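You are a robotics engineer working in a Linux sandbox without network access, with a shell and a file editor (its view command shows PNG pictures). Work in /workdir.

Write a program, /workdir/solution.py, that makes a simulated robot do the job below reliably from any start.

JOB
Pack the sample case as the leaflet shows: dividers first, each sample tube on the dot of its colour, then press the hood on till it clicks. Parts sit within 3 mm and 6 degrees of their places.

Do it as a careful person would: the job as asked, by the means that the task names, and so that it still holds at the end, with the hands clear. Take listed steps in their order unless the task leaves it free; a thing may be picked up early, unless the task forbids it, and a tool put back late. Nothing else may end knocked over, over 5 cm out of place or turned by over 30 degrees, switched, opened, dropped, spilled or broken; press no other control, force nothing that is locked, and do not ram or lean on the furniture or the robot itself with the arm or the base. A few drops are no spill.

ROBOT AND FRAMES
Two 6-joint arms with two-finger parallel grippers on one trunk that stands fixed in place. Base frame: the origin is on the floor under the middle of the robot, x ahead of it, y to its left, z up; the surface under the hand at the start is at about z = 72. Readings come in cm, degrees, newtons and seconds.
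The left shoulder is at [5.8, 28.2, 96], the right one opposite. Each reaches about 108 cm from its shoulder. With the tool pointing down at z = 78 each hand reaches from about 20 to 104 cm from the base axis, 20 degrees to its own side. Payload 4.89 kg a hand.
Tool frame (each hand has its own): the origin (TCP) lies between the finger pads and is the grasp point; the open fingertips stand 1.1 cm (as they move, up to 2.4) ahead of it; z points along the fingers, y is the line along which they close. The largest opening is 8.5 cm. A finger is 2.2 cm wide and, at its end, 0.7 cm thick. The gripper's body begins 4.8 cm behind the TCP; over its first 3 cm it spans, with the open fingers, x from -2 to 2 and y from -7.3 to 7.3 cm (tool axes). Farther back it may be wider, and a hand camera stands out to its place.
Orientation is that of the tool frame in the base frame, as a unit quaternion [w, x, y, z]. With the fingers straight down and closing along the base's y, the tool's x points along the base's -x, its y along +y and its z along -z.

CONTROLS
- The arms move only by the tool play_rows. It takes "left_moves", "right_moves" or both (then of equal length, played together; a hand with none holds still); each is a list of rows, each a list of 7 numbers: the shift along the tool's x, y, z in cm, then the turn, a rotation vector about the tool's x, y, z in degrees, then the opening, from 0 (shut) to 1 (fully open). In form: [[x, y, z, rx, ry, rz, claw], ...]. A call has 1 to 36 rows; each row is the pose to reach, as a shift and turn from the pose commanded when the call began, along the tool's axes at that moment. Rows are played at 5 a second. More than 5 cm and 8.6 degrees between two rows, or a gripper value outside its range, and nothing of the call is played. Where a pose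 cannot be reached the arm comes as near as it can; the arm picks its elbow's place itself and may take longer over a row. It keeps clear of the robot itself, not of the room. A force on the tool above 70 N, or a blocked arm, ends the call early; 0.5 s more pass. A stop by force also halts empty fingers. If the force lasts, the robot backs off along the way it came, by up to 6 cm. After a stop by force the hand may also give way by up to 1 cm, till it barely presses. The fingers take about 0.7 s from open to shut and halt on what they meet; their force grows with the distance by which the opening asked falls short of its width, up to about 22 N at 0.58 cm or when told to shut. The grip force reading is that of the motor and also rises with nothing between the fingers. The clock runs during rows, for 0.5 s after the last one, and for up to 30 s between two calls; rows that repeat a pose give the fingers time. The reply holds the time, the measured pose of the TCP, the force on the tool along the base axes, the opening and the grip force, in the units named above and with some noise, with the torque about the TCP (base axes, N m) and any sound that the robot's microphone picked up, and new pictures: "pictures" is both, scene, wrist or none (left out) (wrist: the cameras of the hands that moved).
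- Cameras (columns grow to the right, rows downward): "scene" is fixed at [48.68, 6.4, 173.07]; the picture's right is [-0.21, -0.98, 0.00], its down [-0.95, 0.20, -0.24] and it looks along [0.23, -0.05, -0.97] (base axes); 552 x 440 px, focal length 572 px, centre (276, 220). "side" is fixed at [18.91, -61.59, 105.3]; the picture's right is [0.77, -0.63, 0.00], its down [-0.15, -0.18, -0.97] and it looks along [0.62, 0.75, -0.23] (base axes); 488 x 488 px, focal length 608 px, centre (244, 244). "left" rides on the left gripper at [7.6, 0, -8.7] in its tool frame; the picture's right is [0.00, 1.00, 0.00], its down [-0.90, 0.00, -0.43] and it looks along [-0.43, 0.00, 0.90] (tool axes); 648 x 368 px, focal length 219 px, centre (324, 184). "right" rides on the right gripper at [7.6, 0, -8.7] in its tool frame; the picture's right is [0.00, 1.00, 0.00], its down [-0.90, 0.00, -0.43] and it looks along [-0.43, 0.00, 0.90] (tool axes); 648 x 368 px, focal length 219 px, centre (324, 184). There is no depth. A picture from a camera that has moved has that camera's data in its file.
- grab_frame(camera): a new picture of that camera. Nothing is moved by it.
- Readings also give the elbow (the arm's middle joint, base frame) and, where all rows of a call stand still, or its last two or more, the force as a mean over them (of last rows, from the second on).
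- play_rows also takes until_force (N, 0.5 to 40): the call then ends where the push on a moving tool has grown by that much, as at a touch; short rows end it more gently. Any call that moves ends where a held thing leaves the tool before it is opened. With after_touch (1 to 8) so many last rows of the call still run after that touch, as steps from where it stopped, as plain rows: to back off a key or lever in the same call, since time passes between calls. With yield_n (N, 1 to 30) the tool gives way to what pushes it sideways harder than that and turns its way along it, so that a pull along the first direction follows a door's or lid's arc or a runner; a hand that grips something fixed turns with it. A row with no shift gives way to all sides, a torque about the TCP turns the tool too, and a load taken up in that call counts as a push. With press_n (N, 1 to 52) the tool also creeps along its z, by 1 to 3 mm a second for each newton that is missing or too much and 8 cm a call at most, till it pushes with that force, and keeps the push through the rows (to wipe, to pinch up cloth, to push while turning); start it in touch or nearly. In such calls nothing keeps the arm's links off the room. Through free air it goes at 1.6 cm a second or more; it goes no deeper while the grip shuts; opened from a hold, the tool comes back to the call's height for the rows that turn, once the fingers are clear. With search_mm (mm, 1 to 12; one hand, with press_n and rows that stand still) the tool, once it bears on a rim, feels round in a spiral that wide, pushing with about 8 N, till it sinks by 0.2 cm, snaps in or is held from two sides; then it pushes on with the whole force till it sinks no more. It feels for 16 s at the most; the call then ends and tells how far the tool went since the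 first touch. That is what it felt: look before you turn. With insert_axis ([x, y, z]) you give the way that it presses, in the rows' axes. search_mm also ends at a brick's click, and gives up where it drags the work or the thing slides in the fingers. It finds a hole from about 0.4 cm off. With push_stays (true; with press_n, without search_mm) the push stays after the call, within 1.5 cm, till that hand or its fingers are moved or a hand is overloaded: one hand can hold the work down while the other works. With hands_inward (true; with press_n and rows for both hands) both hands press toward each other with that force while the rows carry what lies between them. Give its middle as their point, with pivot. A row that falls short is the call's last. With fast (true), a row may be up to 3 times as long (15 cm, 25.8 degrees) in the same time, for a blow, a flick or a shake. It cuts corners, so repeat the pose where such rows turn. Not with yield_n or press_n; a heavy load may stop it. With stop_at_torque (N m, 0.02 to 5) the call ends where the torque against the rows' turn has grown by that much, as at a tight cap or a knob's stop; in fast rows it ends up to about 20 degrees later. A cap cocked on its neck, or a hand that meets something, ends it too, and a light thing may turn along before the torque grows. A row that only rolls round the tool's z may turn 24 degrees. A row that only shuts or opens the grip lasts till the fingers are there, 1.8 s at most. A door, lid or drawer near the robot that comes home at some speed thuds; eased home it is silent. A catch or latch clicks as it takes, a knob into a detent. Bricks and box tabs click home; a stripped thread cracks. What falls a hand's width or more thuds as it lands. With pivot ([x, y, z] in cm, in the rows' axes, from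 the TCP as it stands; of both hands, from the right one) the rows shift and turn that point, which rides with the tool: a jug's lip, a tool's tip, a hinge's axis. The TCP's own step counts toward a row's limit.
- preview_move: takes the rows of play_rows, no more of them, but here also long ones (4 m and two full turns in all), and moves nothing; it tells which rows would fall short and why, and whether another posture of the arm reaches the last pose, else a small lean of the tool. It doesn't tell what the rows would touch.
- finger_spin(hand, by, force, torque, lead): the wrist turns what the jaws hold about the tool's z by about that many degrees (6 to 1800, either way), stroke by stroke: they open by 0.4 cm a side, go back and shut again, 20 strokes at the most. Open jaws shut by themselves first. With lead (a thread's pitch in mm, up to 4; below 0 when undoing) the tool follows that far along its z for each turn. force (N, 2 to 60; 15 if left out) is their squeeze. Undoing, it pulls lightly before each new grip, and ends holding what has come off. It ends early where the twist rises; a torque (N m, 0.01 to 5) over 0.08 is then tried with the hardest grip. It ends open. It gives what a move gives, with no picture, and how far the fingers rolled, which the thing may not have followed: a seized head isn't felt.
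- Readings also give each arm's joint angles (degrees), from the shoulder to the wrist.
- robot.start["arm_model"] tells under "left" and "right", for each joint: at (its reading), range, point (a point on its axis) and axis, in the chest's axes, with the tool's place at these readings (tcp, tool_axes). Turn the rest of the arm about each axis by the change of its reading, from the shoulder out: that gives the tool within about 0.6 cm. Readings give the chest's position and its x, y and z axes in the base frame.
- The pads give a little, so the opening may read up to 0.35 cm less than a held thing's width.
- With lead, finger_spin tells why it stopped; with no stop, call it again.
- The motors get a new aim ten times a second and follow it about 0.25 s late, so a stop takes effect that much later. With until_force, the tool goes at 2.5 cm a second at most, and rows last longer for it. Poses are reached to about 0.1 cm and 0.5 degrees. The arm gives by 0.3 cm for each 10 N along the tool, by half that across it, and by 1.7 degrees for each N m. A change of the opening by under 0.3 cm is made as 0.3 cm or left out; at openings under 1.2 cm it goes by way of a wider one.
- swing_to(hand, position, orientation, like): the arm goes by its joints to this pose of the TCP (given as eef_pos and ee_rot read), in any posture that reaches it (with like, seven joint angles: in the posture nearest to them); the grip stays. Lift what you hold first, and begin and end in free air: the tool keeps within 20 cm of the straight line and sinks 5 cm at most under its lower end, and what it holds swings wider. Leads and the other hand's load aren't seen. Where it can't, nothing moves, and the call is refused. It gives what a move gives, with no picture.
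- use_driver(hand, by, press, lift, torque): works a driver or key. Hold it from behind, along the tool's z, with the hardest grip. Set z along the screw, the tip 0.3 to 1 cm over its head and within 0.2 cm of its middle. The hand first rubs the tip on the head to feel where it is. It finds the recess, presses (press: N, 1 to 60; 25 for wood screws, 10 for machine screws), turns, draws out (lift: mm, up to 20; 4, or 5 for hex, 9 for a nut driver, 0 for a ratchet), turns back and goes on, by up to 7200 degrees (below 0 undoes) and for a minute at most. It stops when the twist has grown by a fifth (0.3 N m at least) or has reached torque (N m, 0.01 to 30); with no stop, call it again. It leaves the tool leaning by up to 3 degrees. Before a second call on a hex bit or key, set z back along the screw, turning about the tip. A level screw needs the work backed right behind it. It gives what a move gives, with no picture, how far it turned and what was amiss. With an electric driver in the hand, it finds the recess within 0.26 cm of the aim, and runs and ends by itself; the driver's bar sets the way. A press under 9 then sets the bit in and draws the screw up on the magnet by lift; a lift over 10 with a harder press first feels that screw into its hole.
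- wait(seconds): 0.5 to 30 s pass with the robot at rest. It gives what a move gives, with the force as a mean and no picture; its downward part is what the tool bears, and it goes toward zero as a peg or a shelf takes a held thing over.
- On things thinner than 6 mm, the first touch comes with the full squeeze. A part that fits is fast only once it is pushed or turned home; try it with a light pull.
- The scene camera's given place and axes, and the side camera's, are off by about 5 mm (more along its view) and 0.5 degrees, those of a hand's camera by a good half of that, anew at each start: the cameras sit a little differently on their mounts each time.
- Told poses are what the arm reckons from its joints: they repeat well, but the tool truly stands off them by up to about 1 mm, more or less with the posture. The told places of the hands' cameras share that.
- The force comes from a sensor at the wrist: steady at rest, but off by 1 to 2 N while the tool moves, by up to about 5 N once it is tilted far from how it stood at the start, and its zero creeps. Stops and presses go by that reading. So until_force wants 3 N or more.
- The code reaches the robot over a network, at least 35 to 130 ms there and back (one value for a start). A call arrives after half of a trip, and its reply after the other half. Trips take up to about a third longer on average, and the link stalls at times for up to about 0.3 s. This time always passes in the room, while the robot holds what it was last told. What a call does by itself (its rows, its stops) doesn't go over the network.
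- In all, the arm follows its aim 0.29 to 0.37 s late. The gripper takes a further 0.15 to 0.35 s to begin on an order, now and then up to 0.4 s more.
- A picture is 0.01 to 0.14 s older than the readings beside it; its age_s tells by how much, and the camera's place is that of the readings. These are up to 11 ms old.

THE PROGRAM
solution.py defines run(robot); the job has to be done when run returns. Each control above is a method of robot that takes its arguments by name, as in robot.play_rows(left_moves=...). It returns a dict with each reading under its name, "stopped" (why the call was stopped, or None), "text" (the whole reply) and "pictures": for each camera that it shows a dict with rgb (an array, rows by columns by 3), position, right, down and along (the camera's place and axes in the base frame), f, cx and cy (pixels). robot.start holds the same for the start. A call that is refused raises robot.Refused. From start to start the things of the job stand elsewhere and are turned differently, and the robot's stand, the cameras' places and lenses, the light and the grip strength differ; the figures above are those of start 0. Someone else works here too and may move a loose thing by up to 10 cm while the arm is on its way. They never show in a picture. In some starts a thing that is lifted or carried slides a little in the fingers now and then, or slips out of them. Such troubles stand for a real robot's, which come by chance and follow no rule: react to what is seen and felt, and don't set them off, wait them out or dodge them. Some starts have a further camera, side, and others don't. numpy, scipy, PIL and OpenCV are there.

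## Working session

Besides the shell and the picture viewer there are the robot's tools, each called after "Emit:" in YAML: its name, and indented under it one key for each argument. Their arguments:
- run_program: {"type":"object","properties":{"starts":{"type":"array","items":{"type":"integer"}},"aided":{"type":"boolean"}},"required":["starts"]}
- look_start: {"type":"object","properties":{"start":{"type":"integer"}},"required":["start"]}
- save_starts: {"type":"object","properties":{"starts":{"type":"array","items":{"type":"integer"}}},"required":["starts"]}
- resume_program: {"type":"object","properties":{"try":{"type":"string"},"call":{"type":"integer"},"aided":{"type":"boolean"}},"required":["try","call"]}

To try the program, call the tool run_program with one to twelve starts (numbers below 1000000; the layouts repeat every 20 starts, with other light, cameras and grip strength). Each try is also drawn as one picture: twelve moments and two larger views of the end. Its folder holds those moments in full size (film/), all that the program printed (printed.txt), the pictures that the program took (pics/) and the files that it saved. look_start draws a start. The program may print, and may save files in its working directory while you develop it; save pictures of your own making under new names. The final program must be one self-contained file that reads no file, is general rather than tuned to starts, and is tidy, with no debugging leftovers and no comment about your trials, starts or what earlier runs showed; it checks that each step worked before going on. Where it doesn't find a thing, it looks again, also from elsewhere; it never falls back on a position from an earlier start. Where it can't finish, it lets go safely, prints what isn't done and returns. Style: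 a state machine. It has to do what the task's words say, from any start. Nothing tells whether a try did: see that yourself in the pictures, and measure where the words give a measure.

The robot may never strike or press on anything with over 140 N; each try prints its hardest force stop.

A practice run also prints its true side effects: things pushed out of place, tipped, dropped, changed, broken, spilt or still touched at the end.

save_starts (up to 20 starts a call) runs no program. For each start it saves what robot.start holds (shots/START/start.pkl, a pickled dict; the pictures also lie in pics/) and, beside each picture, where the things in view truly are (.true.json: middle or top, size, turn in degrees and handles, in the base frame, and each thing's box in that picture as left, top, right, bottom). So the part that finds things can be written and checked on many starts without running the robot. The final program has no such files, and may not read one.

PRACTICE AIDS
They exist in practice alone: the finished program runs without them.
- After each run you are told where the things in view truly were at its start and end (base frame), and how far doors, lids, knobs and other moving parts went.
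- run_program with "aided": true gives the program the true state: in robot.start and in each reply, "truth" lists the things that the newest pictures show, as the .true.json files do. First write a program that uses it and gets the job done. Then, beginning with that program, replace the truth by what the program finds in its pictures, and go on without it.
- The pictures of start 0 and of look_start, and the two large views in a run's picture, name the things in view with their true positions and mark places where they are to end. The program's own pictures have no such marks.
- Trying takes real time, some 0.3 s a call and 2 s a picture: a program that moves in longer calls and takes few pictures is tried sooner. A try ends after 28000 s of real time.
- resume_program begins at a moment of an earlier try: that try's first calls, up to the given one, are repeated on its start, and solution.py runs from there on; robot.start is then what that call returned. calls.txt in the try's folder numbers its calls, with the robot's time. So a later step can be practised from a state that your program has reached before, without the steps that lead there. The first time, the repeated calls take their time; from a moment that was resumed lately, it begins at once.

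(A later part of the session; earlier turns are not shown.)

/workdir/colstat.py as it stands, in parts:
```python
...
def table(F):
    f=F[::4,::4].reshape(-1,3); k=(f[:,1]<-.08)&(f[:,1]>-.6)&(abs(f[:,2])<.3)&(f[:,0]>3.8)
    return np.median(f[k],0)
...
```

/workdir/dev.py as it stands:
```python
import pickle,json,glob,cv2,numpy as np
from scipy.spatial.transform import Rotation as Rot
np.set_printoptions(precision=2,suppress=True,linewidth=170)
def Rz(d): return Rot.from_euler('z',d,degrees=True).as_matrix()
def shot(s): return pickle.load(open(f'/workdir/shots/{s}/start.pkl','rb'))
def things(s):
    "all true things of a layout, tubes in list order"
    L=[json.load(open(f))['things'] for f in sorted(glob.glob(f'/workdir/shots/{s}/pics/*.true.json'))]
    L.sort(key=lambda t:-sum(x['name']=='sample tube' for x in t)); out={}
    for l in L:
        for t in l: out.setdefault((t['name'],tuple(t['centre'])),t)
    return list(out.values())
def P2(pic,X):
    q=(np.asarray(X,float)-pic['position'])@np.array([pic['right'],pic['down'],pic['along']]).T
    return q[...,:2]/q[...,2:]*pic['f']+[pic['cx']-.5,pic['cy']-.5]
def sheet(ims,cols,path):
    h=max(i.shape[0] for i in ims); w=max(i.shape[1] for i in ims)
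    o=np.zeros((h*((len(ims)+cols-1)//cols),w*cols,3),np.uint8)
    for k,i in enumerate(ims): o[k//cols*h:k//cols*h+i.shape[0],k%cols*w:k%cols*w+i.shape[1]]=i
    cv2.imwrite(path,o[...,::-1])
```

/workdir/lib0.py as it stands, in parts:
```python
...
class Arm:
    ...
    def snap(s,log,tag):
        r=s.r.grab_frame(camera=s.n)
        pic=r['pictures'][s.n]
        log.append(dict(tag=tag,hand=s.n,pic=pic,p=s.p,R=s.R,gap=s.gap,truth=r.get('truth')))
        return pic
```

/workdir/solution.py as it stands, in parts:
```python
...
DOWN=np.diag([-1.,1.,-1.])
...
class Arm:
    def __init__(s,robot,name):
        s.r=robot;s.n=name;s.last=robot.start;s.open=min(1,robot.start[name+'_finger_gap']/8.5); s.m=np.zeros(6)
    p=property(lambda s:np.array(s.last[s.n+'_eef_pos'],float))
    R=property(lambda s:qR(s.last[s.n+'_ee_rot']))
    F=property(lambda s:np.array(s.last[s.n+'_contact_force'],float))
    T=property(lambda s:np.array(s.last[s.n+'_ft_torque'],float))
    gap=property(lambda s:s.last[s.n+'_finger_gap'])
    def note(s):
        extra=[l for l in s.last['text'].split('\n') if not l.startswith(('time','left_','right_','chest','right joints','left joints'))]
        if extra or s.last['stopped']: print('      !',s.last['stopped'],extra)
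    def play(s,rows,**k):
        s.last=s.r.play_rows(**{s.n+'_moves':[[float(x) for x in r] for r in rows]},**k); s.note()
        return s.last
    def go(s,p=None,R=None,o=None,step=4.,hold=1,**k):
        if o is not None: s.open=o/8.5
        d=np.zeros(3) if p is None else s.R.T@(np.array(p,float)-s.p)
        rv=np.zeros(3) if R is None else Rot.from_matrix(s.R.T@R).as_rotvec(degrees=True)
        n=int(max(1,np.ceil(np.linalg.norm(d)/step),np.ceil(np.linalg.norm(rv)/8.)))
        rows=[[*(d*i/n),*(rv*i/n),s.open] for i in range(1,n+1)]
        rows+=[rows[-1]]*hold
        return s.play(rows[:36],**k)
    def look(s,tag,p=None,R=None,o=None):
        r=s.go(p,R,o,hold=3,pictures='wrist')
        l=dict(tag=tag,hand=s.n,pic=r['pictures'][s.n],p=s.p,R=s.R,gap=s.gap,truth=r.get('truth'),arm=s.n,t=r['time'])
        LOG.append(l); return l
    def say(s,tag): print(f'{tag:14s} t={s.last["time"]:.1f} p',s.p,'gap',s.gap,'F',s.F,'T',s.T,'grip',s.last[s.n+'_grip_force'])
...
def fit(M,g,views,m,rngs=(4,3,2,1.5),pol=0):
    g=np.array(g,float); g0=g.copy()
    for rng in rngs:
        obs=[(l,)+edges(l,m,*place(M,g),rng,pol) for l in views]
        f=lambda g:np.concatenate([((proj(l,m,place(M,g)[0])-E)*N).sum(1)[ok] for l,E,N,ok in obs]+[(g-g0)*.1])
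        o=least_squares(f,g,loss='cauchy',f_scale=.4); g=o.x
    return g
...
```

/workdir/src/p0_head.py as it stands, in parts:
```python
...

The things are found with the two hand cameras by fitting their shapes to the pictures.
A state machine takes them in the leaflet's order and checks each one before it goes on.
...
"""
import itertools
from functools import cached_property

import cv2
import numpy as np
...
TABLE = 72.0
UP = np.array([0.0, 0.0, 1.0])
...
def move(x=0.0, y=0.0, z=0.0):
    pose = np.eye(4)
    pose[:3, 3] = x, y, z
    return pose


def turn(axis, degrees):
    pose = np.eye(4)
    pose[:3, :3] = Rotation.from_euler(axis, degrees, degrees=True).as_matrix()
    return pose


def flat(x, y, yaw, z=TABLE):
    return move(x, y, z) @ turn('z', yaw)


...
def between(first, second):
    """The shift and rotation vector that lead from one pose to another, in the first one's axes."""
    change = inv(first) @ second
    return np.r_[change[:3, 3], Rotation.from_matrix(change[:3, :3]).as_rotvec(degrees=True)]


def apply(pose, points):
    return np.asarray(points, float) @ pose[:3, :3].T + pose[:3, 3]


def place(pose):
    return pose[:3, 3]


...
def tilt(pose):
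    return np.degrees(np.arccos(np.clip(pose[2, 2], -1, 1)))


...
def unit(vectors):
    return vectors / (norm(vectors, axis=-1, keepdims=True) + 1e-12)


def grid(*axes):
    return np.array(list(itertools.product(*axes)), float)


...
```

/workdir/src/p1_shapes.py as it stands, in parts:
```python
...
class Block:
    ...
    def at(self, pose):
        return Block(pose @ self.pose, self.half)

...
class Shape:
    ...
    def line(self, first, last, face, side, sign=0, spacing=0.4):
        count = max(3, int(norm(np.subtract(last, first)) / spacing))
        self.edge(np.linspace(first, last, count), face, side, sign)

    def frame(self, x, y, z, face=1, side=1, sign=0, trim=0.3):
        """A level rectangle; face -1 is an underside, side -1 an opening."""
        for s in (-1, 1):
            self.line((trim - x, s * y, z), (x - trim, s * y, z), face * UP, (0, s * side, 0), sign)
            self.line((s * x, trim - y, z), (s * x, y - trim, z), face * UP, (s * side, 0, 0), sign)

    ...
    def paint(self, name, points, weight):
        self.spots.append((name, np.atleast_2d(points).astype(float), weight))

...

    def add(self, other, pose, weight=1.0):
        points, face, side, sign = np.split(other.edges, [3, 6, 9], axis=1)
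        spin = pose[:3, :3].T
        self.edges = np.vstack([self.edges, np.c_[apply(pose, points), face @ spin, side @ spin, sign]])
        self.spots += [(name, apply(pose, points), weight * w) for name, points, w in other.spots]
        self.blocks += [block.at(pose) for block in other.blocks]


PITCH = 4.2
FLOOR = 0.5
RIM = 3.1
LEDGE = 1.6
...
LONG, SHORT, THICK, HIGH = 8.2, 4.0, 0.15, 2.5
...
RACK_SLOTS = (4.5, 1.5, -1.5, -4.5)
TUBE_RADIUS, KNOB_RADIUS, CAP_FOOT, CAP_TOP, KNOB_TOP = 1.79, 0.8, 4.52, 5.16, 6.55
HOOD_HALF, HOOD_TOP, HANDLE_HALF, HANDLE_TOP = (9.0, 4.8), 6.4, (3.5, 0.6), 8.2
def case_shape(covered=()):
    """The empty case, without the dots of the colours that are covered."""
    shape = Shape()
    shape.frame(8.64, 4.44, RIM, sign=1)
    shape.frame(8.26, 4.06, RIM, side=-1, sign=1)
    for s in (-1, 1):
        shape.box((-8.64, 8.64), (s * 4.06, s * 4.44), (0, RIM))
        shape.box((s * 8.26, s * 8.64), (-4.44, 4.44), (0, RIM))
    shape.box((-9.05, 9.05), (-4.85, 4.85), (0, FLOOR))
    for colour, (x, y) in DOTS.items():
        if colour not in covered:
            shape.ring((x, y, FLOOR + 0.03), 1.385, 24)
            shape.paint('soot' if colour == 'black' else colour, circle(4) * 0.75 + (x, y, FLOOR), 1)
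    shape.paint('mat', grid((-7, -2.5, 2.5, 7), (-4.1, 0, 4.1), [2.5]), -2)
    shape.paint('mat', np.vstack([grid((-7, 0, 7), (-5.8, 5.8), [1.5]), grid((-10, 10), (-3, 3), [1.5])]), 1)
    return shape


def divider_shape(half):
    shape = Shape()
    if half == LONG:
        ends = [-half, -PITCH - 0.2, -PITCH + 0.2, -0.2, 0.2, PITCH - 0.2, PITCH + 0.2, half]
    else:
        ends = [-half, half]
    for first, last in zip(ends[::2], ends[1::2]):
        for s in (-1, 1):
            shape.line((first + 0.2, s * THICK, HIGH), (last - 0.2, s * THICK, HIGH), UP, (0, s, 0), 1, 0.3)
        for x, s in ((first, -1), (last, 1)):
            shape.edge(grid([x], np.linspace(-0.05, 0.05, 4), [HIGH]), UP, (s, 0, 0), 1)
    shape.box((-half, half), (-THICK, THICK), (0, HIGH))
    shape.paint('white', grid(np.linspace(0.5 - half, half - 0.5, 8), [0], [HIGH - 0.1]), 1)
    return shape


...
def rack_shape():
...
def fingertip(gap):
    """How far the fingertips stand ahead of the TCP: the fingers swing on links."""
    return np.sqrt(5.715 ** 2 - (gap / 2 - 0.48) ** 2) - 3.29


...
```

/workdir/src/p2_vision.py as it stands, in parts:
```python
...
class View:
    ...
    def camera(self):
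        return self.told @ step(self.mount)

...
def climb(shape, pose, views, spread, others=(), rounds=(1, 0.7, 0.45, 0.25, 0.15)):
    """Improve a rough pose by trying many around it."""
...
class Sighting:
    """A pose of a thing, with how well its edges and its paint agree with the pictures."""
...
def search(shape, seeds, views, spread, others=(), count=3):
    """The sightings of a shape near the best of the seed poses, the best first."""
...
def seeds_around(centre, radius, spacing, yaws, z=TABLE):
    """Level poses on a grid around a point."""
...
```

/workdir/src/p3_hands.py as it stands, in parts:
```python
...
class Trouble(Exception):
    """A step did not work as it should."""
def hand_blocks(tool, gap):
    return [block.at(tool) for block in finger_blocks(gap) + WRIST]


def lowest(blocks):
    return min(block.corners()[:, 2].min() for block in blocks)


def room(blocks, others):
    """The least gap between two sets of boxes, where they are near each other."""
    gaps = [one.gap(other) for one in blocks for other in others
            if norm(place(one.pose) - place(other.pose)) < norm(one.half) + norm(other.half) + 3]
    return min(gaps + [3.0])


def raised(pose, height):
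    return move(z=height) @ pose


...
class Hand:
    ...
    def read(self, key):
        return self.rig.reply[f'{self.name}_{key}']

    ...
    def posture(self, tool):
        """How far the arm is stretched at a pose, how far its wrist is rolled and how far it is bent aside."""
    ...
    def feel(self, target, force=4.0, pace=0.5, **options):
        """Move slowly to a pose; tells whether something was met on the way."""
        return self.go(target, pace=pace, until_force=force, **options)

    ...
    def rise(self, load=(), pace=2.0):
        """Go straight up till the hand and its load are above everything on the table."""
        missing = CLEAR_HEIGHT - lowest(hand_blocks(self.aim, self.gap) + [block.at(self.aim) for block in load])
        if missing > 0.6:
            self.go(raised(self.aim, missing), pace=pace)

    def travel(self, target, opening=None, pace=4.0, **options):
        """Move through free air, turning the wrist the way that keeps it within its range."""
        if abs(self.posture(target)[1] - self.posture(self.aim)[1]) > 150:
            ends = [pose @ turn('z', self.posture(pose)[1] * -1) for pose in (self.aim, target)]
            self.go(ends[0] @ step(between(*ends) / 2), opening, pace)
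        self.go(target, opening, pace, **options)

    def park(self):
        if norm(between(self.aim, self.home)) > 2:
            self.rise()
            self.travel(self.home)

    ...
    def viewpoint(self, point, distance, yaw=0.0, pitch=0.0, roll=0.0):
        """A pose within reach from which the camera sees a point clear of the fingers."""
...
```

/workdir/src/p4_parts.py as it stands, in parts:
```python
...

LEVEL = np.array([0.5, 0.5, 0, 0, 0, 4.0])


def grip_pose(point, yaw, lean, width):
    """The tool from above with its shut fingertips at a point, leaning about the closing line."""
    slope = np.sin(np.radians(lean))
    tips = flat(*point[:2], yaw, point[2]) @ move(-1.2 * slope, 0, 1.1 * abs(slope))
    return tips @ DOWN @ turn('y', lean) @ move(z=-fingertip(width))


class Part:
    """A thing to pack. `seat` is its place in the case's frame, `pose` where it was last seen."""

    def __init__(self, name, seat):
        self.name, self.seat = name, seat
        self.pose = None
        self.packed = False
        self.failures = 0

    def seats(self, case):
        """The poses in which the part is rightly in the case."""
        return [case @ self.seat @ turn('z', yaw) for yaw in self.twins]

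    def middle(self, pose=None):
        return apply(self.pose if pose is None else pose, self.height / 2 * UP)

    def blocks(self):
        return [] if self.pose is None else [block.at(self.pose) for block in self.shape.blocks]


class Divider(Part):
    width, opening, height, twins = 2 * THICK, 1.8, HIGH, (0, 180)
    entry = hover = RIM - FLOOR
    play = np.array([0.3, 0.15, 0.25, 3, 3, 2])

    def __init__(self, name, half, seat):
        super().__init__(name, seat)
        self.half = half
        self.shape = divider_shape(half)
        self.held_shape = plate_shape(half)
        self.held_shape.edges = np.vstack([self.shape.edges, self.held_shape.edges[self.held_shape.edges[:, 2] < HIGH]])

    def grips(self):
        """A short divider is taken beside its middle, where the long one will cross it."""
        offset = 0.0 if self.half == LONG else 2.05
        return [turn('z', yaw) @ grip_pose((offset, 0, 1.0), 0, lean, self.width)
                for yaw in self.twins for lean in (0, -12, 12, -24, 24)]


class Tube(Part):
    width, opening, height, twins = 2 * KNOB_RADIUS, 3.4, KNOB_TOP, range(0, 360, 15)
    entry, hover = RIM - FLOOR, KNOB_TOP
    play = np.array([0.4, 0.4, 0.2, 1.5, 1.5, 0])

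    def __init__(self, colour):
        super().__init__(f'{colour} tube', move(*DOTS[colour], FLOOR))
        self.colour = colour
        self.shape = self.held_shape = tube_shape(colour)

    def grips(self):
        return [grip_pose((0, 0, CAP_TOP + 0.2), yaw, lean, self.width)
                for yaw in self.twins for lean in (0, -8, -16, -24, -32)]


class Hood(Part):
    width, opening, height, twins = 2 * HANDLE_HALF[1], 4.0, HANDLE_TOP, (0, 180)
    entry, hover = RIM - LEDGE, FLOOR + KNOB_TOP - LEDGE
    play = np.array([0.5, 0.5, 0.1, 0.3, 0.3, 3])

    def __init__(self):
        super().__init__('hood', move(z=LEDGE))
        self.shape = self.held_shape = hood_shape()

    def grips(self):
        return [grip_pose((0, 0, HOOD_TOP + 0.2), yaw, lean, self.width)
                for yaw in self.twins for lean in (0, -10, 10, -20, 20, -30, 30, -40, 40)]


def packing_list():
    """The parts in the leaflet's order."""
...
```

```bash
cd /workdir && python - <<'EOF'
s=open('src/p4_parts.py').read()
s=s.replace("""        return [turn('z', yaw) @ grip_pose((offset, 0, 1.0), 0, lean, self.width)
                for yaw in self.twins for lean in (0, -12, 12, -24, 24)]""","""        return [grip_pose((offset, 0, 1.0), lean, self.width) for lean in (0, -12, 12, -24, 24)]""")
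s=s.replace("""        return [grip_pose((0, 0, CAP_TOP + 0.2), yaw, lean, self.width)
                for yaw in self.twins for lean in (0, -8, -16, -24, -32)]""","""        return [grip_pose((0, 0, CAP_TOP + 0.2), lean, self.width) for lean in (0, -8, -16, -24, -32)]""")
s=s.replace("""        return [grip_pose((0, 0, HOOD_TOP + 0.2), yaw, lean, self.width)
                for yaw in self.twins for lean in (0, -10, 10, -20, 20, -30, 30, -40, 40)]""","""        return [grip_pose((0, 0, HOOD_TOP + 0.2), lean, self.width) for lean in range(-40, 41, 10)]""")
s=s.replace("def grip_pose(point, yaw, lean, width):","def grip_pose(point, lean, width):").replace("tips = flat(*point[:2], yaw, point[2]) @ move(","tips = move(*point) @ move(")
s=s.replace("LEVEL = np.array([0.5, 0.5, 0, 0, 0, 4.0])\n","LEVEL = np.array([0.5, 0.5, 0, 0, 0, 4.0])\nSLIDE = np.array([0.25, 0.06, 0.2, 0.6, 2.5, 0.6])\n")
open('src/p4_parts.py','w').write(s)
s=open('src/p1_shapes.py').read()
s=s.replace("""    shape.frame(8.26, 4.06, RIM, side=-1, sign=1)
""","""    shape.frame(8.26, 4.06, RIM, side=-1, sign=1)
    shape.frame(9.05, 4.85, LEDGE, sign=1)
""")
a=s.index("    def add(self, other"); b=s.index("PITCH = 4.2")
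s=s[:a]+'''    def include(self, other, pose, weight=1.0):
        """Take in the paint and the bulk of a thing that sits in this one."""
        self.spots += [(name, apply(pose, points), weight * w) for name, points, w in other.spots if w > 0]
        self.blocks += [block.at(pose) for block in other.blocks]


'''+s[b:]
s=s.replace("""    shape.paint('white', grid(np.linspace(0.5 - half, half - 0.5, 8), [0], [HIGH - 0.1]), 1)
""","""    shape.paint('white', grid(np.linspace(0.3 - half, half - 0.3, 8), [0], [HIGH - 0.05]), 1)
    shape.paint('white', grid((-half - 0.4, half + 0.4), [0], [HIGH]), -0.3)
""")
open('src/p1_shapes.py','w').write(s)
s=open('src/p0_head.py').read()
s=s.replace("import itertools\nfrom functools","import itertools\nfrom enum import Enum, auto\nfrom functools")
open('src/p0_head.py','w').write(s)
EOF
cat > src/p5_world.py <<'EOF'
# ---------------------------------------------------------------- the table as last seen

class World:
    """Where the case, the rack and the parts are, kept up to date from pictures."""

    def __init__(self):
        self.parts = packing_list()
        self.case = self.rack = None
        self.rack_shape = rack_shape()

    def case_shape(self):
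        packed = [part for part in self.parts if part.packed and not isinstance(part, Hood)]
        shape = case_shape([part.colour for part in packed if isinstance(part, Tube)])
        for part in packed:
            shape.include(part.shape, part.seat, 1.0 if isinstance(part, Tube) else 0.01)
        return shape

    def blocks(self, without=None, case=True, glass=True):
        """The bulk of all that is known on the table."""
        blocks = []
        if case and self.case is not None:
            blocks += [block.at(self.case) for block in case_shape().blocks]
        if self.rack is not None:
            blocks += [block.at(self.rack) for block in self.rack_shape.blocks]
        for part in self.parts:
            if part is not without and (case or not part.packed) and (glass or not isinstance(part, Hood)):
                blocks += part.blocks()
        return blocks

    def find_case(self, views, radius=14):
        """Update the case's pose; gives how far it has moved, or None if it isn't seen."""
        shape, others = self.case_shape(), self.blocks(case=False, glass=False)
        found = [] if self.case is None else [Sighting(shape, self.case, views, 0.4 * LEVEL, others)]
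        if not found or found[0].edges < 0.72 or found[0].paint < 0.45:
            centre = place(views[0].camera()) if self.case is None else place(self.case)
            found += search(shape, seeds_around(centre, radius, 0.9, range(0, 360, 9)), views, LEVEL, others)
        best = max(found, key=lambda sighting: sighting.score, default=None)
        if best is None or best.edges < 0.5 or best.score < 0.85:
            return None
        moved = np.inf if self.case is None else norm(between(self.case, best.pose) * (1, 1, 1, 0, 0, 0.15))
        self.set_case(best.pose)
        return moved

    def set_case(self, pose):
        self.case = pose
        for part in self.parts:
            if part.packed:
                part.pose = pose @ part.seat

    def in_case(self, points, margin=0.0):
        return (abs(apply(inv(self.case), points)[..., :2]) < np.add((9.05, 4.85), margin)).all(-1)

    def find_rack(self, views, centre, radius):
        found = search(self.rack_shape, seeds_around(centre, radius, 0.9, range(0, 180, 9)), views, LEVEL, count=2)
        if found and found[0].edges > 0.5 and found[0].paint > 0.45:
            self.rack = found[0].pose
            return True
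        return False

    def find(self, part, views, centre, radius):
        """Look for a part that stands as it should; tells whether it was seen."""
        others = self.blocks(part, glass=False)
        if isinstance(part, Divider):
            found = self.find_racked(part, views, centre, radius)
        else:
            yaws = [0] if isinstance(part, Tube) else range(0, 180, 9)
            seeds = seeds_around(centre, radius, 0.6 if isinstance(part, Tube) else 0.8, yaws)
            if isinstance(part, Hood):
                seeds = seeds[~self.in_case(seeds[:, :3, 3], 4)]
            found = search(part.shape, seeds, views, part.play, others, count=part.candidates)
        found = [sighting for sighting in found if part.convinces(sighting)]
        if found:
            part.pose = found[0].pose
        return bool(found)

    def find_racked(self, part, views, centre, radius):
        """The sightings of a divider in the rack's slots: outer ones first, as they are easier to get at."""
        if not self.find_rack(views, centre, radius + 5):
            return []
        slots = [self.rack @ move(0, y, FLOOR) for y in sorted(RACK_SLOTS, key=abs, reverse=True)]
        taken = [other.pose for other in self.parts[:1] if other is not part and other.pose is not None]
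        slots = [slot for slot in slots if all(norm(place(slot) - place(pose)) > 1.5 for pose in taken)]
        if part.pose is not None:
            slots.sort(key=lambda slot: norm(place(slot) - place(part.pose)) > 1.5)
        found = [Sighting(part.shape, climb(part.shape, slot, views, part.play * (1, 1, 0.3, 0.3, 0.3, 0.5)),
                          views, part.play) for slot in slots]
        best = max(sighting.score for sighting in found)
        return [sighting for sighting in found if sighting.score > best - 0.2]

    def refine(self, part, views):
        """Fit a part where it was last seen; tells whether it is still there."""
        sighting = Sighting(part.shape, part.pose, views, part.play, self.blocks(part, glass=False))
        if part.convinces(sighting):
            part.pose = sighting.pose
        return part.convinces(sighting)


EOF
cat > src/p6_job.py <<'EOF'
# ---------------------------------------------------------------- the job

class State(Enum):
    CALIBRATE = auto()
    SURVEY = auto()
    CHOOSE = auto()
    LOCATE = auto()
    SEEK = auto()
    PICK = auto()
    CARRY = auto()
    INSERT = auto()
    CHECK = auto()
    PRESS = auto()
    INSPECT = auto()
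    RECOVER = auto()
    FINISH = auto()
    STOPPED = auto()


class Job:
    """The state machine. Each state is the method of its name, which returns the next state."""

    def __init__(self, robot):
        self.rig, self.world = Rig(robot), World()
        self.uncalibrated = list(self.rig.hands)
        self.part = None      # the part in work
        self.hand = None      # the hand that works on it
        self.grip = None      # the tool's pose in the part's frame
        self.holding = False
        self.troubles = 0

    def run(self):
        state = State.CALIBRATE
        while state is not State.STOPPED:
            try:
                state = getattr(self, state.name.lower())()
            except Trouble as trouble:
                print(f'{state.name.lower()} {self.part.name if self.part else ""}: {trouble}')
                self.troubles += 1
                state = State.RECOVER if state is not State.FINISH else State.STOPPED

    # -- looking round

    def overview(self, hand):
        """Pictures of the table from high up, on this hand's side."""
        hand.other.park()
        hand.rise()
        y = 22 if hand.side > 0 else -10
        return [hand.look(flat(x, y, 0, TABLE + 29) @ DOWN @ turn('y', -lean), FULL_OPENING)
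                for x, lean in ((56, 0), (78, 10))]

    def calibrate(self):
        """Learn where a hand's camera truly sits, from four pictures of the case."""
        hand, world = self.uncalibrated[0], self.world
        hand.mount[:] = 0
        for view in self.overview(hand):
            if world.find_case([view], 40) is not None:
                break
        else:
            raise Trouble('the case is not in sight')
        views = []
        for distance, yaw, pitch in ((27, 0, 0), (19, -75, 0), (21, 0, -24), (19, 75, 0)):
            views.append(hand.look(hand.viewpoint(place(world.case), distance, yaw, pitch)))
            moved = world.find_case(views[-1:])
            if moved is None or (moved > 2.5 and len(views) > 1):
                raise Trouble('the case is not where it was')
        pose, agreement = calibrate(world.case_shape(), world.case, views)
        if agreement < 0.6:
            raise Trouble('the pictures of the case disagree')
        world.set_case(pose)
        self.uncalibrated.pop(0)
        return State.CALIBRATE if self.uncalibrated else State.SURVEY

    def survey(self):
        """Note where everything is."""
        world = self.world
        views = [view for hand in self.rig.hands[::-1] for view in self.overview(hand)]
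        world.find_case(views, 40)
        centre = np.mean([place(view.camera()) for view in views], axis=0) + (12, 0, 0)
        for part in world.parts:
            if not part.packed:
                world.find(part, views, centre, 48)
        return State.CHOOSE

    def choose(self):
        self.part = next((part for part in self.world.parts if not part.packed), None)
        return State.INSPECT if self.part is None else State.LOCATE

    def seek(self):
        raise Trouble('it is nowhere in sight')

    # -- taking a part

    def plan_grasp(self):
        """Choose the hand, the grip and the way round that are easiest at both ends and clear of other things."""
        part, world = self.part, self.world
        near = [block for block in world.blocks(part) if norm(place(block.pose) - part.middle()) < 25]
        options = []
        for hand, yaw, grip in itertools.product(self.rig.hands, part.twins, part.grips()):
            pose = part.pose @ turn('z', yaw)
            slant = 180 - tilt(pose @ grip)
            cost = hand.effort(raised(pose @ grip, 9)) + (slant / 14) ** 2 + 0.2 * (hand is not self.hand)
            if np.isfinite(cost) and slant < 48:
                options.append((cost, hand, pose, grip))
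        best = (np.inf,)
        for cost, hand, pose, grip in sorted(options, key=lambda option: option[0]):
            if cost < best[0]:
                cost += self.best_seat(hand, grip)[0]
            if cost < best[0]:
                spare = room(hand_blocks(pose @ grip, part.opening), near)
                cost += 10 * max(0.3 - spare, 0) if spare > -0.25 else np.inf
            if cost < best[0]:
                best = cost, hand, pose, grip
        if np.isfinite(best[0]):
            _, self.hand, part.pose, self.grip = best
        return np.isfinite(best[0])

    def best_seat(self, hand, grip):
        return min(((hand.effort(raised(seat @ grip, 9)), seat) for seat in self.part.seats(self.world.case)),
                   key=lambda option: option[0])

    def locate(self):
        """Look at the part from above, till it is seen where the hand expects it."""
        part, world = self.part, self.world
        if part.pose is None:
            return State.SEEK
        if not self.plan_grasp():
            raise Trouble('no hand can get at it')
        hand, expected = self.hand, part.middle()
        hand.other.park()
        hand.rise()
        views = [hand.look(hand.viewpoint(expected, 21, hand.posture(part.pose @ self.grip)[1] * -1, -8, roll), FULL_OPENING)
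                 for roll in (16, -16)]
        if not any(world.find(part, some, expected, 13) for some in (views, views[1:])):
            return State.SEEK
        if norm(part.middle() - expected) > 3:
            print(f'the {part.name} has been moved')
            return State.LOCATE
        return State.PICK

    def pick(self):
        part, world = self.part, self.world
        if not self.plan_grasp():
            raise Trouble('no hand can get at it')
        hand = self.hand
        hand.other.park()
        tool = part.pose @ self.grip
        hand.travel(raised(tool, max(CLEAR_HEIGHT - lowest(hand_blocks(tool, part.opening)), 3)), part.opening)
        if hand.feel(raised(tool, 3), hold=2, pictures='wrist'):
            raise Trouble('something is in the way')
        if not world.refine(part, [hand.view(self.rig.reply['pictures'][hand.name])]):
            raise Trouble('it is no longer there')
        tool = part.pose @ self.grip
        hand.go(raised(tool, 2.6))
        if hand.feel(tool) and hand.pose[2, 3] > tool[2, 3] + 0.4:
            raise Trouble('the fingers met something')
        hand.grip(0)
        self.holding = True
        self.check_hold()
        return State.CARRY

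    def check_hold(self):
        if not 0.55 * self.part.width < self.hand.gap < self.part.width + 0.3:
            raise Trouble('it is not in the fingers')
        self.part.pose = self.hand.pose @ inv(self.grip)

    # -- putting it in

    def above_seat(self, height):
        """The tool's pose that holds the part so high over its seat, the same way round as it is now."""
        seat = min(self.part.seats(self.world.case), key=lambda seat: norm(between(self.part.pose, seat)[3:]))
        return raised(seat @ self.grip, height)

    def carry(self):
        part, hand, world = self.part, self.hand, self.world
        hand.other.park()
        hand.rise([block.at(inv(self.grip)) for block in part.shape.blocks], pace=1.5)
        self.check_hold()
        effort, seat = self.best_seat(hand, self.grip)
        if not np.isfinite(effort):
            raise Trouble('the case is out of reach')
        view = hand.look(raised(seat @ self.grip, CLEAR_HEIGHT - seat[2, 3]), pace=3)
        self.check_hold()
        moved = world.find_case([view])
        if moved is None:
            moved = world.find_case([view, hand.other.look(self.side_view(place(world.case)))], 20)
        if moved is None:
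            raise Trouble('the case is not in sight')
        return State.CARRY if moved > 1 else State.INSERT

    def side_view(self, point):
        """A pose for the free hand from which it sees a point slantwise, across the working hand's fingers."""
        hand, other = self.hand, self.hand.other
        busy = hand_blocks(hand.pose, hand.gap) + self.part.blocks()
        options = []
        for azimuth, distance in itertools.product(range(40, 156, 12), (26, 30, 34)):
            tool = (flat(*point[:2], other.side * (azimuth - 90), point[2]) @ turn('x', -53 * other.side)
                    @ move(z=distance) @ turn('x', 33 * other.side) @ DOWN @ turn('y', 10) @ move(*-np.array(LENS)))
            sight = unit(place(tool)[:2] - point[:2])
            cost = other.effort(tool) + 3 * (1 - abs(sight @ hand.pose[:2, 1])) + distance / 6 + ((azimuth - 100) / 50) ** 2
            options.append((cost, tool))
        for cost, tool in sorted(options, key=lambda option: option[0]):
            blocks = hand_blocks(tool, 0)
            if np.isfinite(cost) and lowest(blocks) > CLEAR_HEIGHT and room(blocks, busy) > 2.9:
                return tool
        raise Trouble('the free hand finds no place to look from')

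    def measure(self):
        """See how the part truly sits in the fingers and over the case."""
        part, hand, world = self.part, self.hand, self.world
        self.check_hold()
        views = [hand.look(hand.aim), hand.other.look()]
        moved = world.find_case(views)
        if moved is None:
            raise Trouble('the case is not in sight')
        shape, others = world.case_shape(), world.blocks(case=False, glass=False)
        for view in views:
            seen, _ = fit(shape, world.case, [view], np.array([0.1, 0.1, 0.05, 0, 0, 0.1]), others)
            view.told = world.case @ inv(seen) @ view.told
        others = world.blocks(part, glass=False)
        starts = part.pose, climb(part.held_shape, part.pose, views, SLIDE, others)
        best = max((Sighting(part.held_shape, start, views, SLIDE, others) for start in starts),
                   key=lambda sighting: sighting.edges)
        if best.edges > 0.4:
            part.pose, self.grip = best.pose, inv(best.pose) @ hand.pose
        return moved

    def insert(self):
        part, hand = self.part, self.hand
        hand.other.travel(self.side_view(apply(self.world.case @ part.seat, 5 * UP)), 0)
        for height in sorted({part.hover, part.entry}, reverse=True):
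            if hand.feel(self.above_seat(height + 0.7), hold=1):
                raise Trouble('something is in the way')
            if self.measure() > 1:
                return State.CARRY
            hand.go(self.above_seat(height + 0.5), hold=1)
        for attempt in range(3):
            if not hand.feel(self.above_seat(part.entry - 0.5), pace=0.15):
                hand.feel(self.above_seat(-0.15), pace=0.3)
            self.check_hold()
            if part.pose[2, 3] - self.world.case[2, 3] - part.seat[2, 3] < part.slack:
                break
            print(f'the {part.name} caught', hand.pose[2, 3] - self.above_seat(0)[2, 3])
            hand.go(self.above_seat(part.entry + 0.7), pace=1)
            self.measure()
            hand.go(self.above_seat(part.entry + 0.4), hold=1)
        else:
            raise Trouble('it does not go in')
        hand.grip(part.width + 1.2)
        self.holding = False
        hand.rise()
        return State.PRESS if isinstance(part, Hood) else State.CHECK

    def check(self):
        """Look whether the part sits in its place."""
        part, hand, world = self.part, self.hand, self.world
        views = [hand.other.look(), hand.look(hand.aim)]
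        world.find_case(views)
        part.pose = seat = min(part.seats(world.case), key=lambda seat: norm(between(part.pose, seat)[3:]))
        if not world.refine(part, views):
            raise Trouble('it is not in its place')
        error = between(seat, part.pose)
        if norm(error[:3]) > 0.3 or norm(error[3:]) > 5:
            raise Trouble('it does not sit right')
        part.packed = True
        print(f'packed the {part.name}')
        return State.CHOOSE

    def press(self):
        part, hand = self.part, self.hand
        top = self.world.case @ part.seat @ move(z=HANDLE_TOP)
        tools = [top @ turn('z', yaw) @ DOWN @ move(z=-fingertip(0)) for yaw in (0, 90, 180, 270)]
        tool = min(tools, key=hand.effort)
        hand.travel(raised(tool, 3), 0)
        hand.feel(raised(tool, -0.3), pace=0.2)
        for force in (8, 16, 26, 38, 50):
            hand.go(hold=7, press_n=force)
            print('press', force, hand.pose[2, 3] - tool[2, 3], hand.read('contact_force'), self.rig.clicks)
            if self.rig.clicks:
                break
        hand.go(raised(hand.aim, 3), pace=1)
        return State.CHECK

    def inspect(self):
        return State.FINISH

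    # -- when something has gone wrong

    def recover(self):
        if self.troubles > 3:
            return State.FINISH
        if self.holding:
            self.hand.grip(self.part.opening)
            self.holding = False
        for hand in self.rig.hands:
            hand.rise()
        return State.CALIBRATE if self.uncalibrated else State.SURVEY

    def finish(self):
        for hand in self.rig.hands:
            hand.park()
        missing = [part.name for part in self.world.parts if not part.packed]
        print('Not done: ' + ', '.join(missing) if missing else 'The case is packed and shut.')
        return State.STOPPED


def run(robot):
    Job(robot).run()
EOF
python - <<'EOF'
s=open('/workdir/src/p4_parts.py').read()
s=s.replace('''    def blocks(self):
        return [] if''','''    def convinces(self, sighting):
        return sighting.edges > self.least[0] and sighting.paint > self.least[1]

    def blocks(self):
        return [] if''')
s=s.replace("    entry = hover = RIM - FLOOR\n","    entry = hover = RIM - FLOOR\n    slack, least = 0.2, (0.6, 0.15)\n")
s=s.replace("    entry, hover = RIM - FLOOR, KNOB_TOP\n","    entry, hover = RIM - FLOOR, KNOB_TOP\n    slack, least, candidates = 0.4, (0.5, 0.35), 3\n")
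s=s.replace("    entry, hover = RIM - LEDGE, FLOOR + KNOB_TOP - LEDGE\n","    entry, hover = RIM - LEDGE, FLOOR + KNOB_TOP - LEDGE\n    slack, least, candidates = 1.2, (0.5, -1), 6\n")
open('/workdir/src/p4_parts.py','w').write(s)
EOF
cat > src/harness.py <<'EOF'


# ================================================================ DEV HARNESS (not in the final program)
import pickle, time, traceback, copy
np.set_printoptions(precision=2, suppress=True, linewidth=170)
LOG = []; EVENTS = []; NOTES = []; JOB = [None]; STATE = ['']; CALLS = [0]
def note(*a):
    NOTES.append(' '.join(str(x) for x in a))
def _truth(r):
    T = r.get('truth')
    return None if T is None else (T['things'] if isinstance(T, dict) else T)
_view = Hand.view
def view(self, picture):
    v = _view(self, picture); j = JOB[0]; r = LASTR[0]
    v.index = len(LOG)
    LOG.append(dict(pic={**picture, 'rgb': cv2.imencode('.png', picture['rgb'])[1]}, hand=self.name, T=self.pose, gap=self.gap, To=self.other.pose, gapo=self.other.gap,
                    mount=self.mount.copy(), truth=_truth(r), state=STATE[0], part=j.part.name if j.part else None, call=CALLS[0]))
    return v
Hand.view = view
LASTR = [None]
class Spy:
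    def __init__(s, robot): s.robot = robot; s.start = robot.start; s.Refused = robot.Refused
    def __getattr__(s, n):
        def f(**k):
            r = getattr(s.robot, n)(**k); LASTR[0] = r; CALLS[0] += 1
            extra = [l for l in r['text'].split('\n') if l and not l.startswith(('time', 'left_', 'right_', 'chest', 'right joints', 'left joints'))] if n == 'play_rows' else []
            if n == 'play_rows':
                h = 'left' if 'left_moves' in k else 'right'
                if extra or r['stopped'] or 'until_force' in k or 'press_n' in k:
                    note('   #%d' % CALLS[0], h[0], np.array(r[h + '_eef_pos']), 'F', r[h + '_contact_force'], 'T', r[h + '_ft_torque'], 'gap', r[h + '_finger_gap'], (r['stopped'] or '')[:70], [e[:150] for e in extra if e[:20] not in (r['stopped'] or '')])
            return r
        return f
def _near(name, pose, part):
    want = {'Divider': 'divider', 'Tube': 'sample tube', 'Hood': 'case hood'}[type(part).__name__] if part else 'sample case'
    mid = part.middle(pose) if part else apply(pose, 1.55 * UP)
    T = [t for l in LOG[-2:] for t in (l['truth'] or []) if t['name'].endswith(want)]
    if not T: return ''
    t = min(T[::-1], key=lambda t: round(norm(mid - t['centre']), 1))
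    return 'err%s tilt %.1f/%s' % (mid - t['centre'], tilt(pose), t['tilt'])
_S = Sighting.__init__
SIGHT = []
def _sinit(s, *a, **k): _S(s, *a, **k); SIGHT.append('%.2f+%.2f' % (s.edges, s.paint))
Sighting.__init__ = _sinit
def _wrap(cls, name, after):
    old = getattr(cls, name)
    def new(self, *a, **k):
        n = len(SIGHT); out = old(self, *a, **k); after(self, out, a, ' '.join(SIGHT[n:][:7]).replace('0.', '.')); return out
    setattr(cls, name, new)
def _ix(views): return [v.index for v in views]
_wrap(World, 'find_case', lambda w, o, a, s: (note('  case', _ix(a[0]), o if o is None else round(o, 2), s, _near('', w.case, None) if o is not None else ''), EVENTS.append(('case', _ix(a[0]), w.case, [p.name for p in w.parts if p.packed]))))
_wrap(World, 'find', lambda w, o, a, s: (note('  find', a[0].name, _ix(a[1]), o, s, _near('', a[0].pose, a[0]) if o else ''), EVENTS.append(('find', _ix(a[1]), a[0].pose, a[0].name))))
_wrap(World, 'refine', lambda w, o, a, s: (note('  refine', a[0].name, _ix(a[1]), o, s, _near('', a[0].pose, a[0])), EVENTS.append(('refine', _ix(a[1]), a[0].pose, a[0].name))))
_m = Job.measure
def measure(j):
    g = j.grip; n = len(SIGHT); o = _m(j)
    note('  measure', [len(LOG) - 2, len(LOG) - 1], ' '.join(SIGHT[-2:]), 'slid', between(inv(g), inv(j.grip)), 'off seat', between(j.above_seat(0) @ inv(j.grip), j.part.pose), _near('', j.part.pose, j.part))
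    EVENTS.append(('measure', [len(LOG) - 2, len(LOG) - 1], j.part.pose, j.part.name)); return o
Job.measure = measure
SNAP = {}
for st in State:
    if hasattr(Job, st.name.lower()):
        def mk(n, old):
            def new(j):
                STATE[0] = n; w = j.world
                SNAP[CALLS[0]] = dict(state=n, case=w.case, rack=w.rack, parts=[(p.pose, p.packed, p.failures) for p in w.parts], part=w.parts.index(j.part) if j.part else None,
                                      hand=j.rig.hands.index(j.hand) if j.hand else None, grip=j.grip, holding=j.holding, mounts=[h.mount.copy() for h in j.rig.hands],
                                      aims=[h.aim for h in j.rig.hands], openings=[h.opening for h in j.rig.hands], uncal=len(j.uncalibrated))
                note(n.upper(), j.part.name if j.part else '', j.hand.name if j.hand else '', '#%d' % CALLS[0], 't=%.0f' % j.rig.reply['time'])
                try: return old(j)
                except Trouble as t: note('TROUBLE', t); raise
                finally:
                    if n == 'calibrate': note('  mounts', j.rig.hands[0].mount, j.rig.hands[1].mount)
            return new
        setattr(Job, st.name.lower(), mk(st.name.lower(), getattr(Job, st.name.lower())))
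_print = print
def print(*a):
    note('>', *a)
    if not str(a[0]).startswith('packed'): _print(*a)
def restore(j, s):
    w = j.world; w.case, w.rack = s['case'], s['rack']
    for p, (pose, packed, f) in zip(w.parts, s['parts']): p.pose, p.packed = pose, packed
    j.part = None if s['part'] is None else w.parts[s['part']]; j.hand = None if s['hand'] is None else j.rig.hands[s['hand']]
    j.grip, j.holding = s['grip'], s['holding']; j.uncalibrated = j.rig.hands[2 - s['uncal']:]
    for h, m, a, o in zip(j.rig.hands, s['mounts'], s['aims'], s['openings']): h.mount[:] = m; h.aim = a; h.opening = o
    first = [getattr(j, s['state'])]; real = j.calibrate
    j.calibrate = lambda: first.pop()() if first else real()
def run(robot):
    t0 = time.process_time(); j = JOB[0] = Job(Spy(robot)); LASTR[0] = robot.start
    if RESUME: restore(j, RESUME); CALLS[0] = RESUME['call']
    try:
        EXTRA(j); j.run()
    except Exception: _print(traceback.format_exc()[-1200:]); note(traceback.format_exc())
    finally:
        _print('calls', CALLS[0], 'pics', len(LOG), 'cpu %.0f' % (time.process_time() - t0), 't %.0f' % j.rig.reply['time'])
        pickle.dump((LOG, EVENTS), open('log.pkl', 'wb')); pickle.dump(SNAP, open('snap.pkl', 'wb')); open('notes.txt', 'w').write('\n'.join(NOTES))
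RESUME = None
def EXTRA(j): pass
EOF
cat > build.py <<'EOF'
"""build.py [final] | [resume RUN CALL] [extra FILE]"""
import sys,glob,pickle,ast
a=sys.argv[1:]
s=''.join(open(f).read() for f in sorted(glob.glob('/workdir/src/p[0-9]_*.py')))
if 'final' not in a:
    s+=open('/workdir/src/harness.py').read()
    if 'resume' in a:
        i=a.index('resume'); S=pickle.load(open(f'/workdir/runs/{a[i+1]}/snap.pkl','rb'))[int(a[i+2])]; S['call']=int(a[i+2])
        s+=f'RESUME = pickle.loads({pickle.dumps(S)!r})\n'; print('resume at',S['state'])
    if 'extra' in a: s+=open(a[a.index('extra')+1]).read()
ast.parse(s); open('/workdir/solution.py','w').write(s); print(len(s.split('\n')),'lines')
EOF
python build.py && python - <<'EOF'
import sys; sys.path.insert(0,'/workdir')
from solution import *
from dev import shot
class R: start=shot(0); Refused=ValueError
j=Job(R); j.world.case=flat(68,-2,-90); j.part=j.world.parts[0]; j.part.pose=flat(66,-14,5,72.5)
import time; t=time.time(); print(j.plan_grasp(),j.hand.name,time.time()-t); print(j.part.pose@j.grip)
T=j.side_view(np.array([68,-2,77.])); print(T, apply(T,LENS)); 
c=T@move(*LENS)@turn('y',-25.5); print(apply(inv(c),[68,-2,77.]))
j.part=j.world.parts[5]; j.part.pose=flat(97,20,0); t=time.time(); print(j.plan_grasp(),j.hand.name,time.time()-t); print(j.part.pose@j.grip)
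j.part=j.world.parts[-1]; j.part.pose=flat(93.5,0,90); t=time.time(); print(j.plan_grasp(),j.hand.name,time.time()-t); print(j.part.pose@j.grip)
h=j.hand; T=j.part.pose@j.grip; V=h.viewpoint(j.part.middle(),21,-h.posture(T)[1],-8,16); print(V,h.posture(T),h.posture(V))
EOF
```

```text
1341 lines
True right 0.004655599594116211
[[ -1.    -0.09   0.    66.  ]
 [ -0.09   1.     0.   -14.  ]
 [  0.     0.    -1.    75.92]
 [  0.     0.     0.     1.  ]]
[[-0.98 -0.16 -0.11 70.31]
 [-0.11  0.93 -0.36 19.3 ]
 [ 0.16 -0.34 -0.93 85.76]
 [ 0.    0.    0.    1.  ]] [63.84 21.6  95.05]
[  6.72 -16.34  24.25]
True left 0.017720460891723633
[[-0.93  0.26  0.27 96.68]
 [ 0.25  0.97 -0.07 20.09]
 [-0.28  0.   -0.96 79.99]
 [ 0.    0.    0.    1.  ]]
False left 0.0036547183990478516
[[-0.   -1.    0.   93.5 ]
 [-0.96  0.    0.28 -0.34]
 [-0.28  0.   -0.96 79.99]
 [ 0.    0.    0.    1.  ]]
[[-0.18 -0.91  0.37 89.47]
 [-0.98  0.21  0.04  2.45]
 [-0.11 -0.36 -0.93 87.84]
 [ 0.    0.    0.    1.  ]] (np.float64(89.8322133186492), np.float64(-112.35060800453128), np.float64(14.85311615870544)) (np.float64(75.08193857875746), np.float64(-96.13036548853762), np.float64(9.123349399345646))
```

```bash
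cd /workdir && python - <<'EOF'
s=open('src/p4_parts.py').read()
a=s.index("def grip_pose"); b=s.index("class Part:")
s=s[:a]+'''class Grip(NamedTuple):
    """A way to hold a part: the tool's pose in the part's frame, the width held and the opening to come with."""
    pose: np.ndarray
    width: float
    opening: float
    cost: float = 0.0

    @classmethod
    def at(cls, spot, lean, width, opening, cost=0.0):
        """Down the spot's z with the fingertips at its origin, closing along its y and leaning about that line."""
        slope = np.sin(np.radians(lean))
        tips = spot @ move(-1.2 * slope, 0, 1.1 * abs(slope)) @ DOWN @ turn('y', lean)
        return cls(tips @ move(z=-fingertip(width)), width, opening, cost)

    def slide(self):
        """How freely the part can shift and turn between the pads, in its own axes."""
        closing = abs(self.pose[:3, 1]) > 0.7
        return np.r_[np.where(closing, 0.06, 0.25), np.where(closing, 2.5, 0.7)]


'''+s[b:]
s=s.replace("SLIDE = np.array([0.25, 0.06, 0.2, 0.6, 2.5, 0.6])\n","")
s=s.replace("    width, opening, height, twins = 2 * THICK, 1.8, HIGH, (0, 180)","    height, twins = HIGH, (0, 180)")
s=s.replace("    width, opening, height, twins = 2 * KNOB_RADIUS, 3.4, KNOB_TOP, range(0, 360, 15)","    height, twins = KNOB_TOP, range(0, 360, 15)")
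s=s.replace("    width, opening, height, twins = 2 * HANDLE_HALF[1], 4.0, HANDLE_TOP, (0, 180)","    height, twins = HANDLE_TOP, (0, 180)")
s=s.replace("[grip_pose((offset, 0, 1.0), lean, self.width) for lean in (0, -12, 12, -24, 24)]","[Grip.at(move(offset, 0, 1.0), lean, 2 * THICK, 1.8) for lean in (0, -12, 12, -24, 24)]")
s=s.replace("[grip_pose((0, 0, CAP_TOP + 0.2), lean, self.width) for lean in (0, -8, -16, -24, -32)]","[Grip.at(move(z=CAP_TOP + 0.2), lean, 2 * KNOB_RADIUS, 3.4) for lean in (0, -8, -16, -24, -32)]")
s=s.replace("""        return [grip_pose((0, 0, HOOD_TOP + 0.2), lean, self.width) for lean in range(-40, 41, 10)]""",
"""        \"\"\"The handle is taken by its sides; by its ends only where the arm must lean that way to reach it.\"\"\"
        spot = move(z=HOOD_TOP + 0.2)
        return ([Grip.at(spot, lean, 2 * HANDLE_HALF[1], 4.0) for lean in range(-30, 31, 10)]
                + [Grip.at(spot @ turn('z', 90), lean, 2 * HANDLE_HALF[0], 8.4, 5.0) for lean in range(-32, 1, 8)])""")
open('src/p4_parts.py','w').write(s)
s=open('src/p0_head.py').read()
s=s.replace("from functools import cached_property\n","from functools import cached_property\nfrom typing import NamedTuple\n")
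open('src/p0_head.py','w').write(s)
s=open('src/p6_job.py').read()
s=s.replace("@ self.grip)","@ self.grip.pose)").replace("@ self.grip,","@ self.grip.pose,").replace("@ self.grip\n","@ self.grip.pose\n").replace("inv(self.grip)","inv(self.grip.pose)").replace("@ grip","@ grip.pose")
s=s.replace("+ 0.2 * (hand is not self.hand)","+ grip.cost + 0.2 * (hand is not self.hand)").replace("pose @ grip.pose, part.opening)","pose @ grip.pose, grip.opening)")
s=s.replace("self.part.opening","self.grip.opening").replace("part.opening","self.grip.opening").replace("self.part.width","self.grip.width").replace("part.width","self.grip.width")
s=s.replace("SLIDE","self.grip.slide()").replace("part.pose, self.grip = best.pose, inv(best.pose) @ hand.pose","part.pose, self.grip = best.pose, self.grip._replace(pose=inv(best.pose) @ hand.pose)")
s=s.replace("# the tool's pose in the part's frame","# how the hand holds it, or is about to")
open('src/p6_job.py','w').write(s)
s=open('src/harness.py').read()
s=s.replace("between(inv(g), inv(j.grip))","between(inv(g.pose), inv(j.grip.pose))").replace("@ inv(j.grip), j.part","@ inv(j.grip.pose), j.part").replace("grip=j.grip,","grip=j.grip and tuple(j.grip),").replace("j.grip, j.holding = s['grip'], s['holding']","j.grip, j.holding = s['grip'] and Grip(*s['grip']), s['holding']")
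open('src/harness.py','w').write(s)
EOF
wc -l src/*; python build.py
```

```text
   97 src/harness.py
   93 src/p0_head.py
  230 src/p1_shapes.py
  263 src/p2_vision.py
  160 src/p3_hands.py
  108 src/p4_parts.py
   97 src/p5_world.py
  308 src/p6_job.py
 1356 total
1357 lines
```

Emit:
run_program:
  starts: [2]
  aided: true

```text
start 2: the program ran to its end; ended at 59 s after 18 calls; force stops 0; side effects: none; picture: runs/008_start2/film.png
truly, at the start (base frame, cm): sample case middle [63.1, -0.6, 73.5], turned -94.0 degrees; long divider middle [55.7, -16.3, 73.7], turned 2.0 degrees; short divider middle [56.1, -25.2, 73.7], turned 2.0 degrees; short divider middle [56.0, -22.2, 73.7], turned 2.0 degrees; short divider middle [55.8, -19.2, 73.7], turned 2.0 degrees; sample tube middle [60.4, 14.7, 75.3], turned 135.0 degrees; sample tube middle [51.3, 6.3, 75.3], turned 79.0 degrees; sample tube middle [50.6, 30.6, 75.3], turned 34.0 degrees; sample tube middle [59.8, 21.6, 75.3], turned -103.0 degrees; sample tube middle [75.6, 8.3, 75.3], turned 86.0 degrees; sample tube middle [45.9, 20.1, 75.3], turned 180.0 degrees; sample tube middle [76.2, 16.0, 75.3], turned 23.0 degrees; sample tube middle [49.7, -2.8, 75.3], turned 101.0 degrees; case hood middle [77.4, -8.8, 76.1], turned -80.0 degrees; divider rack middle [55.9, -20.7, 72.6], turned 2.0 degrees; thumb nut middle [62.0, 30.7, 72.8], turned 0.0 degrees
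truly, at the end (base frame, cm): sample case middle [63.1, -0.6, 73.5], turned -94.0 degrees; long divider middle [55.7, -16.3, 73.7], turned 2.0 degrees; short divider middle [56.1, -25.2, 73.7], turned 2.0 degrees; short divider middle [56.0, -22.2, 73.7], turned 2.0 degrees; short divider middle [55.8, -19.2, 73.7], turned 2.0 degrees; sample tube middle [60.4, 14.7, 75.3], turned 135.0 degrees; sample tube middle [51.3, 6.3, 75.3], turned 79.0 degrees; sample tube middle [50.6, 30.6, 75.3], turned 34.0 degrees; sample tube middle [59.8, 21.6, 75.3], turned -103.0 degrees; sample tube middle [75.6, 8.3, 75.3], turned 86.0 degrees; sample tube middle [45.9, 20.1, 75.3], turned 180.0 degrees; sample tube middle [76.2, 16.0, 75.3], turned 23.0 degrees; sample tube middle [49.7, -2.8, 75.3], turned 101.0 degrees; case hood middle [77.4, -8.8, 76.1], turned -80.0 degrees; thumb nut middle [62.0, 30.7, 72.8], turned 0.0 degrees; small spring middle [70.4, 37.5, 73.0], turned 0.0 degrees
calibrate : the case is not where it was
calibrate : the case is not where it was
calibrate : the case is not where it was
calibrate : the case is not where it was
Not done: long divider, first short divider, second short divider, third short divider, black tube, red tube, yellow tube, blue tube, purple tube, orange tube, green tube, white tube, hood
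calls 18 pics 16 cpu 5 t 59
```

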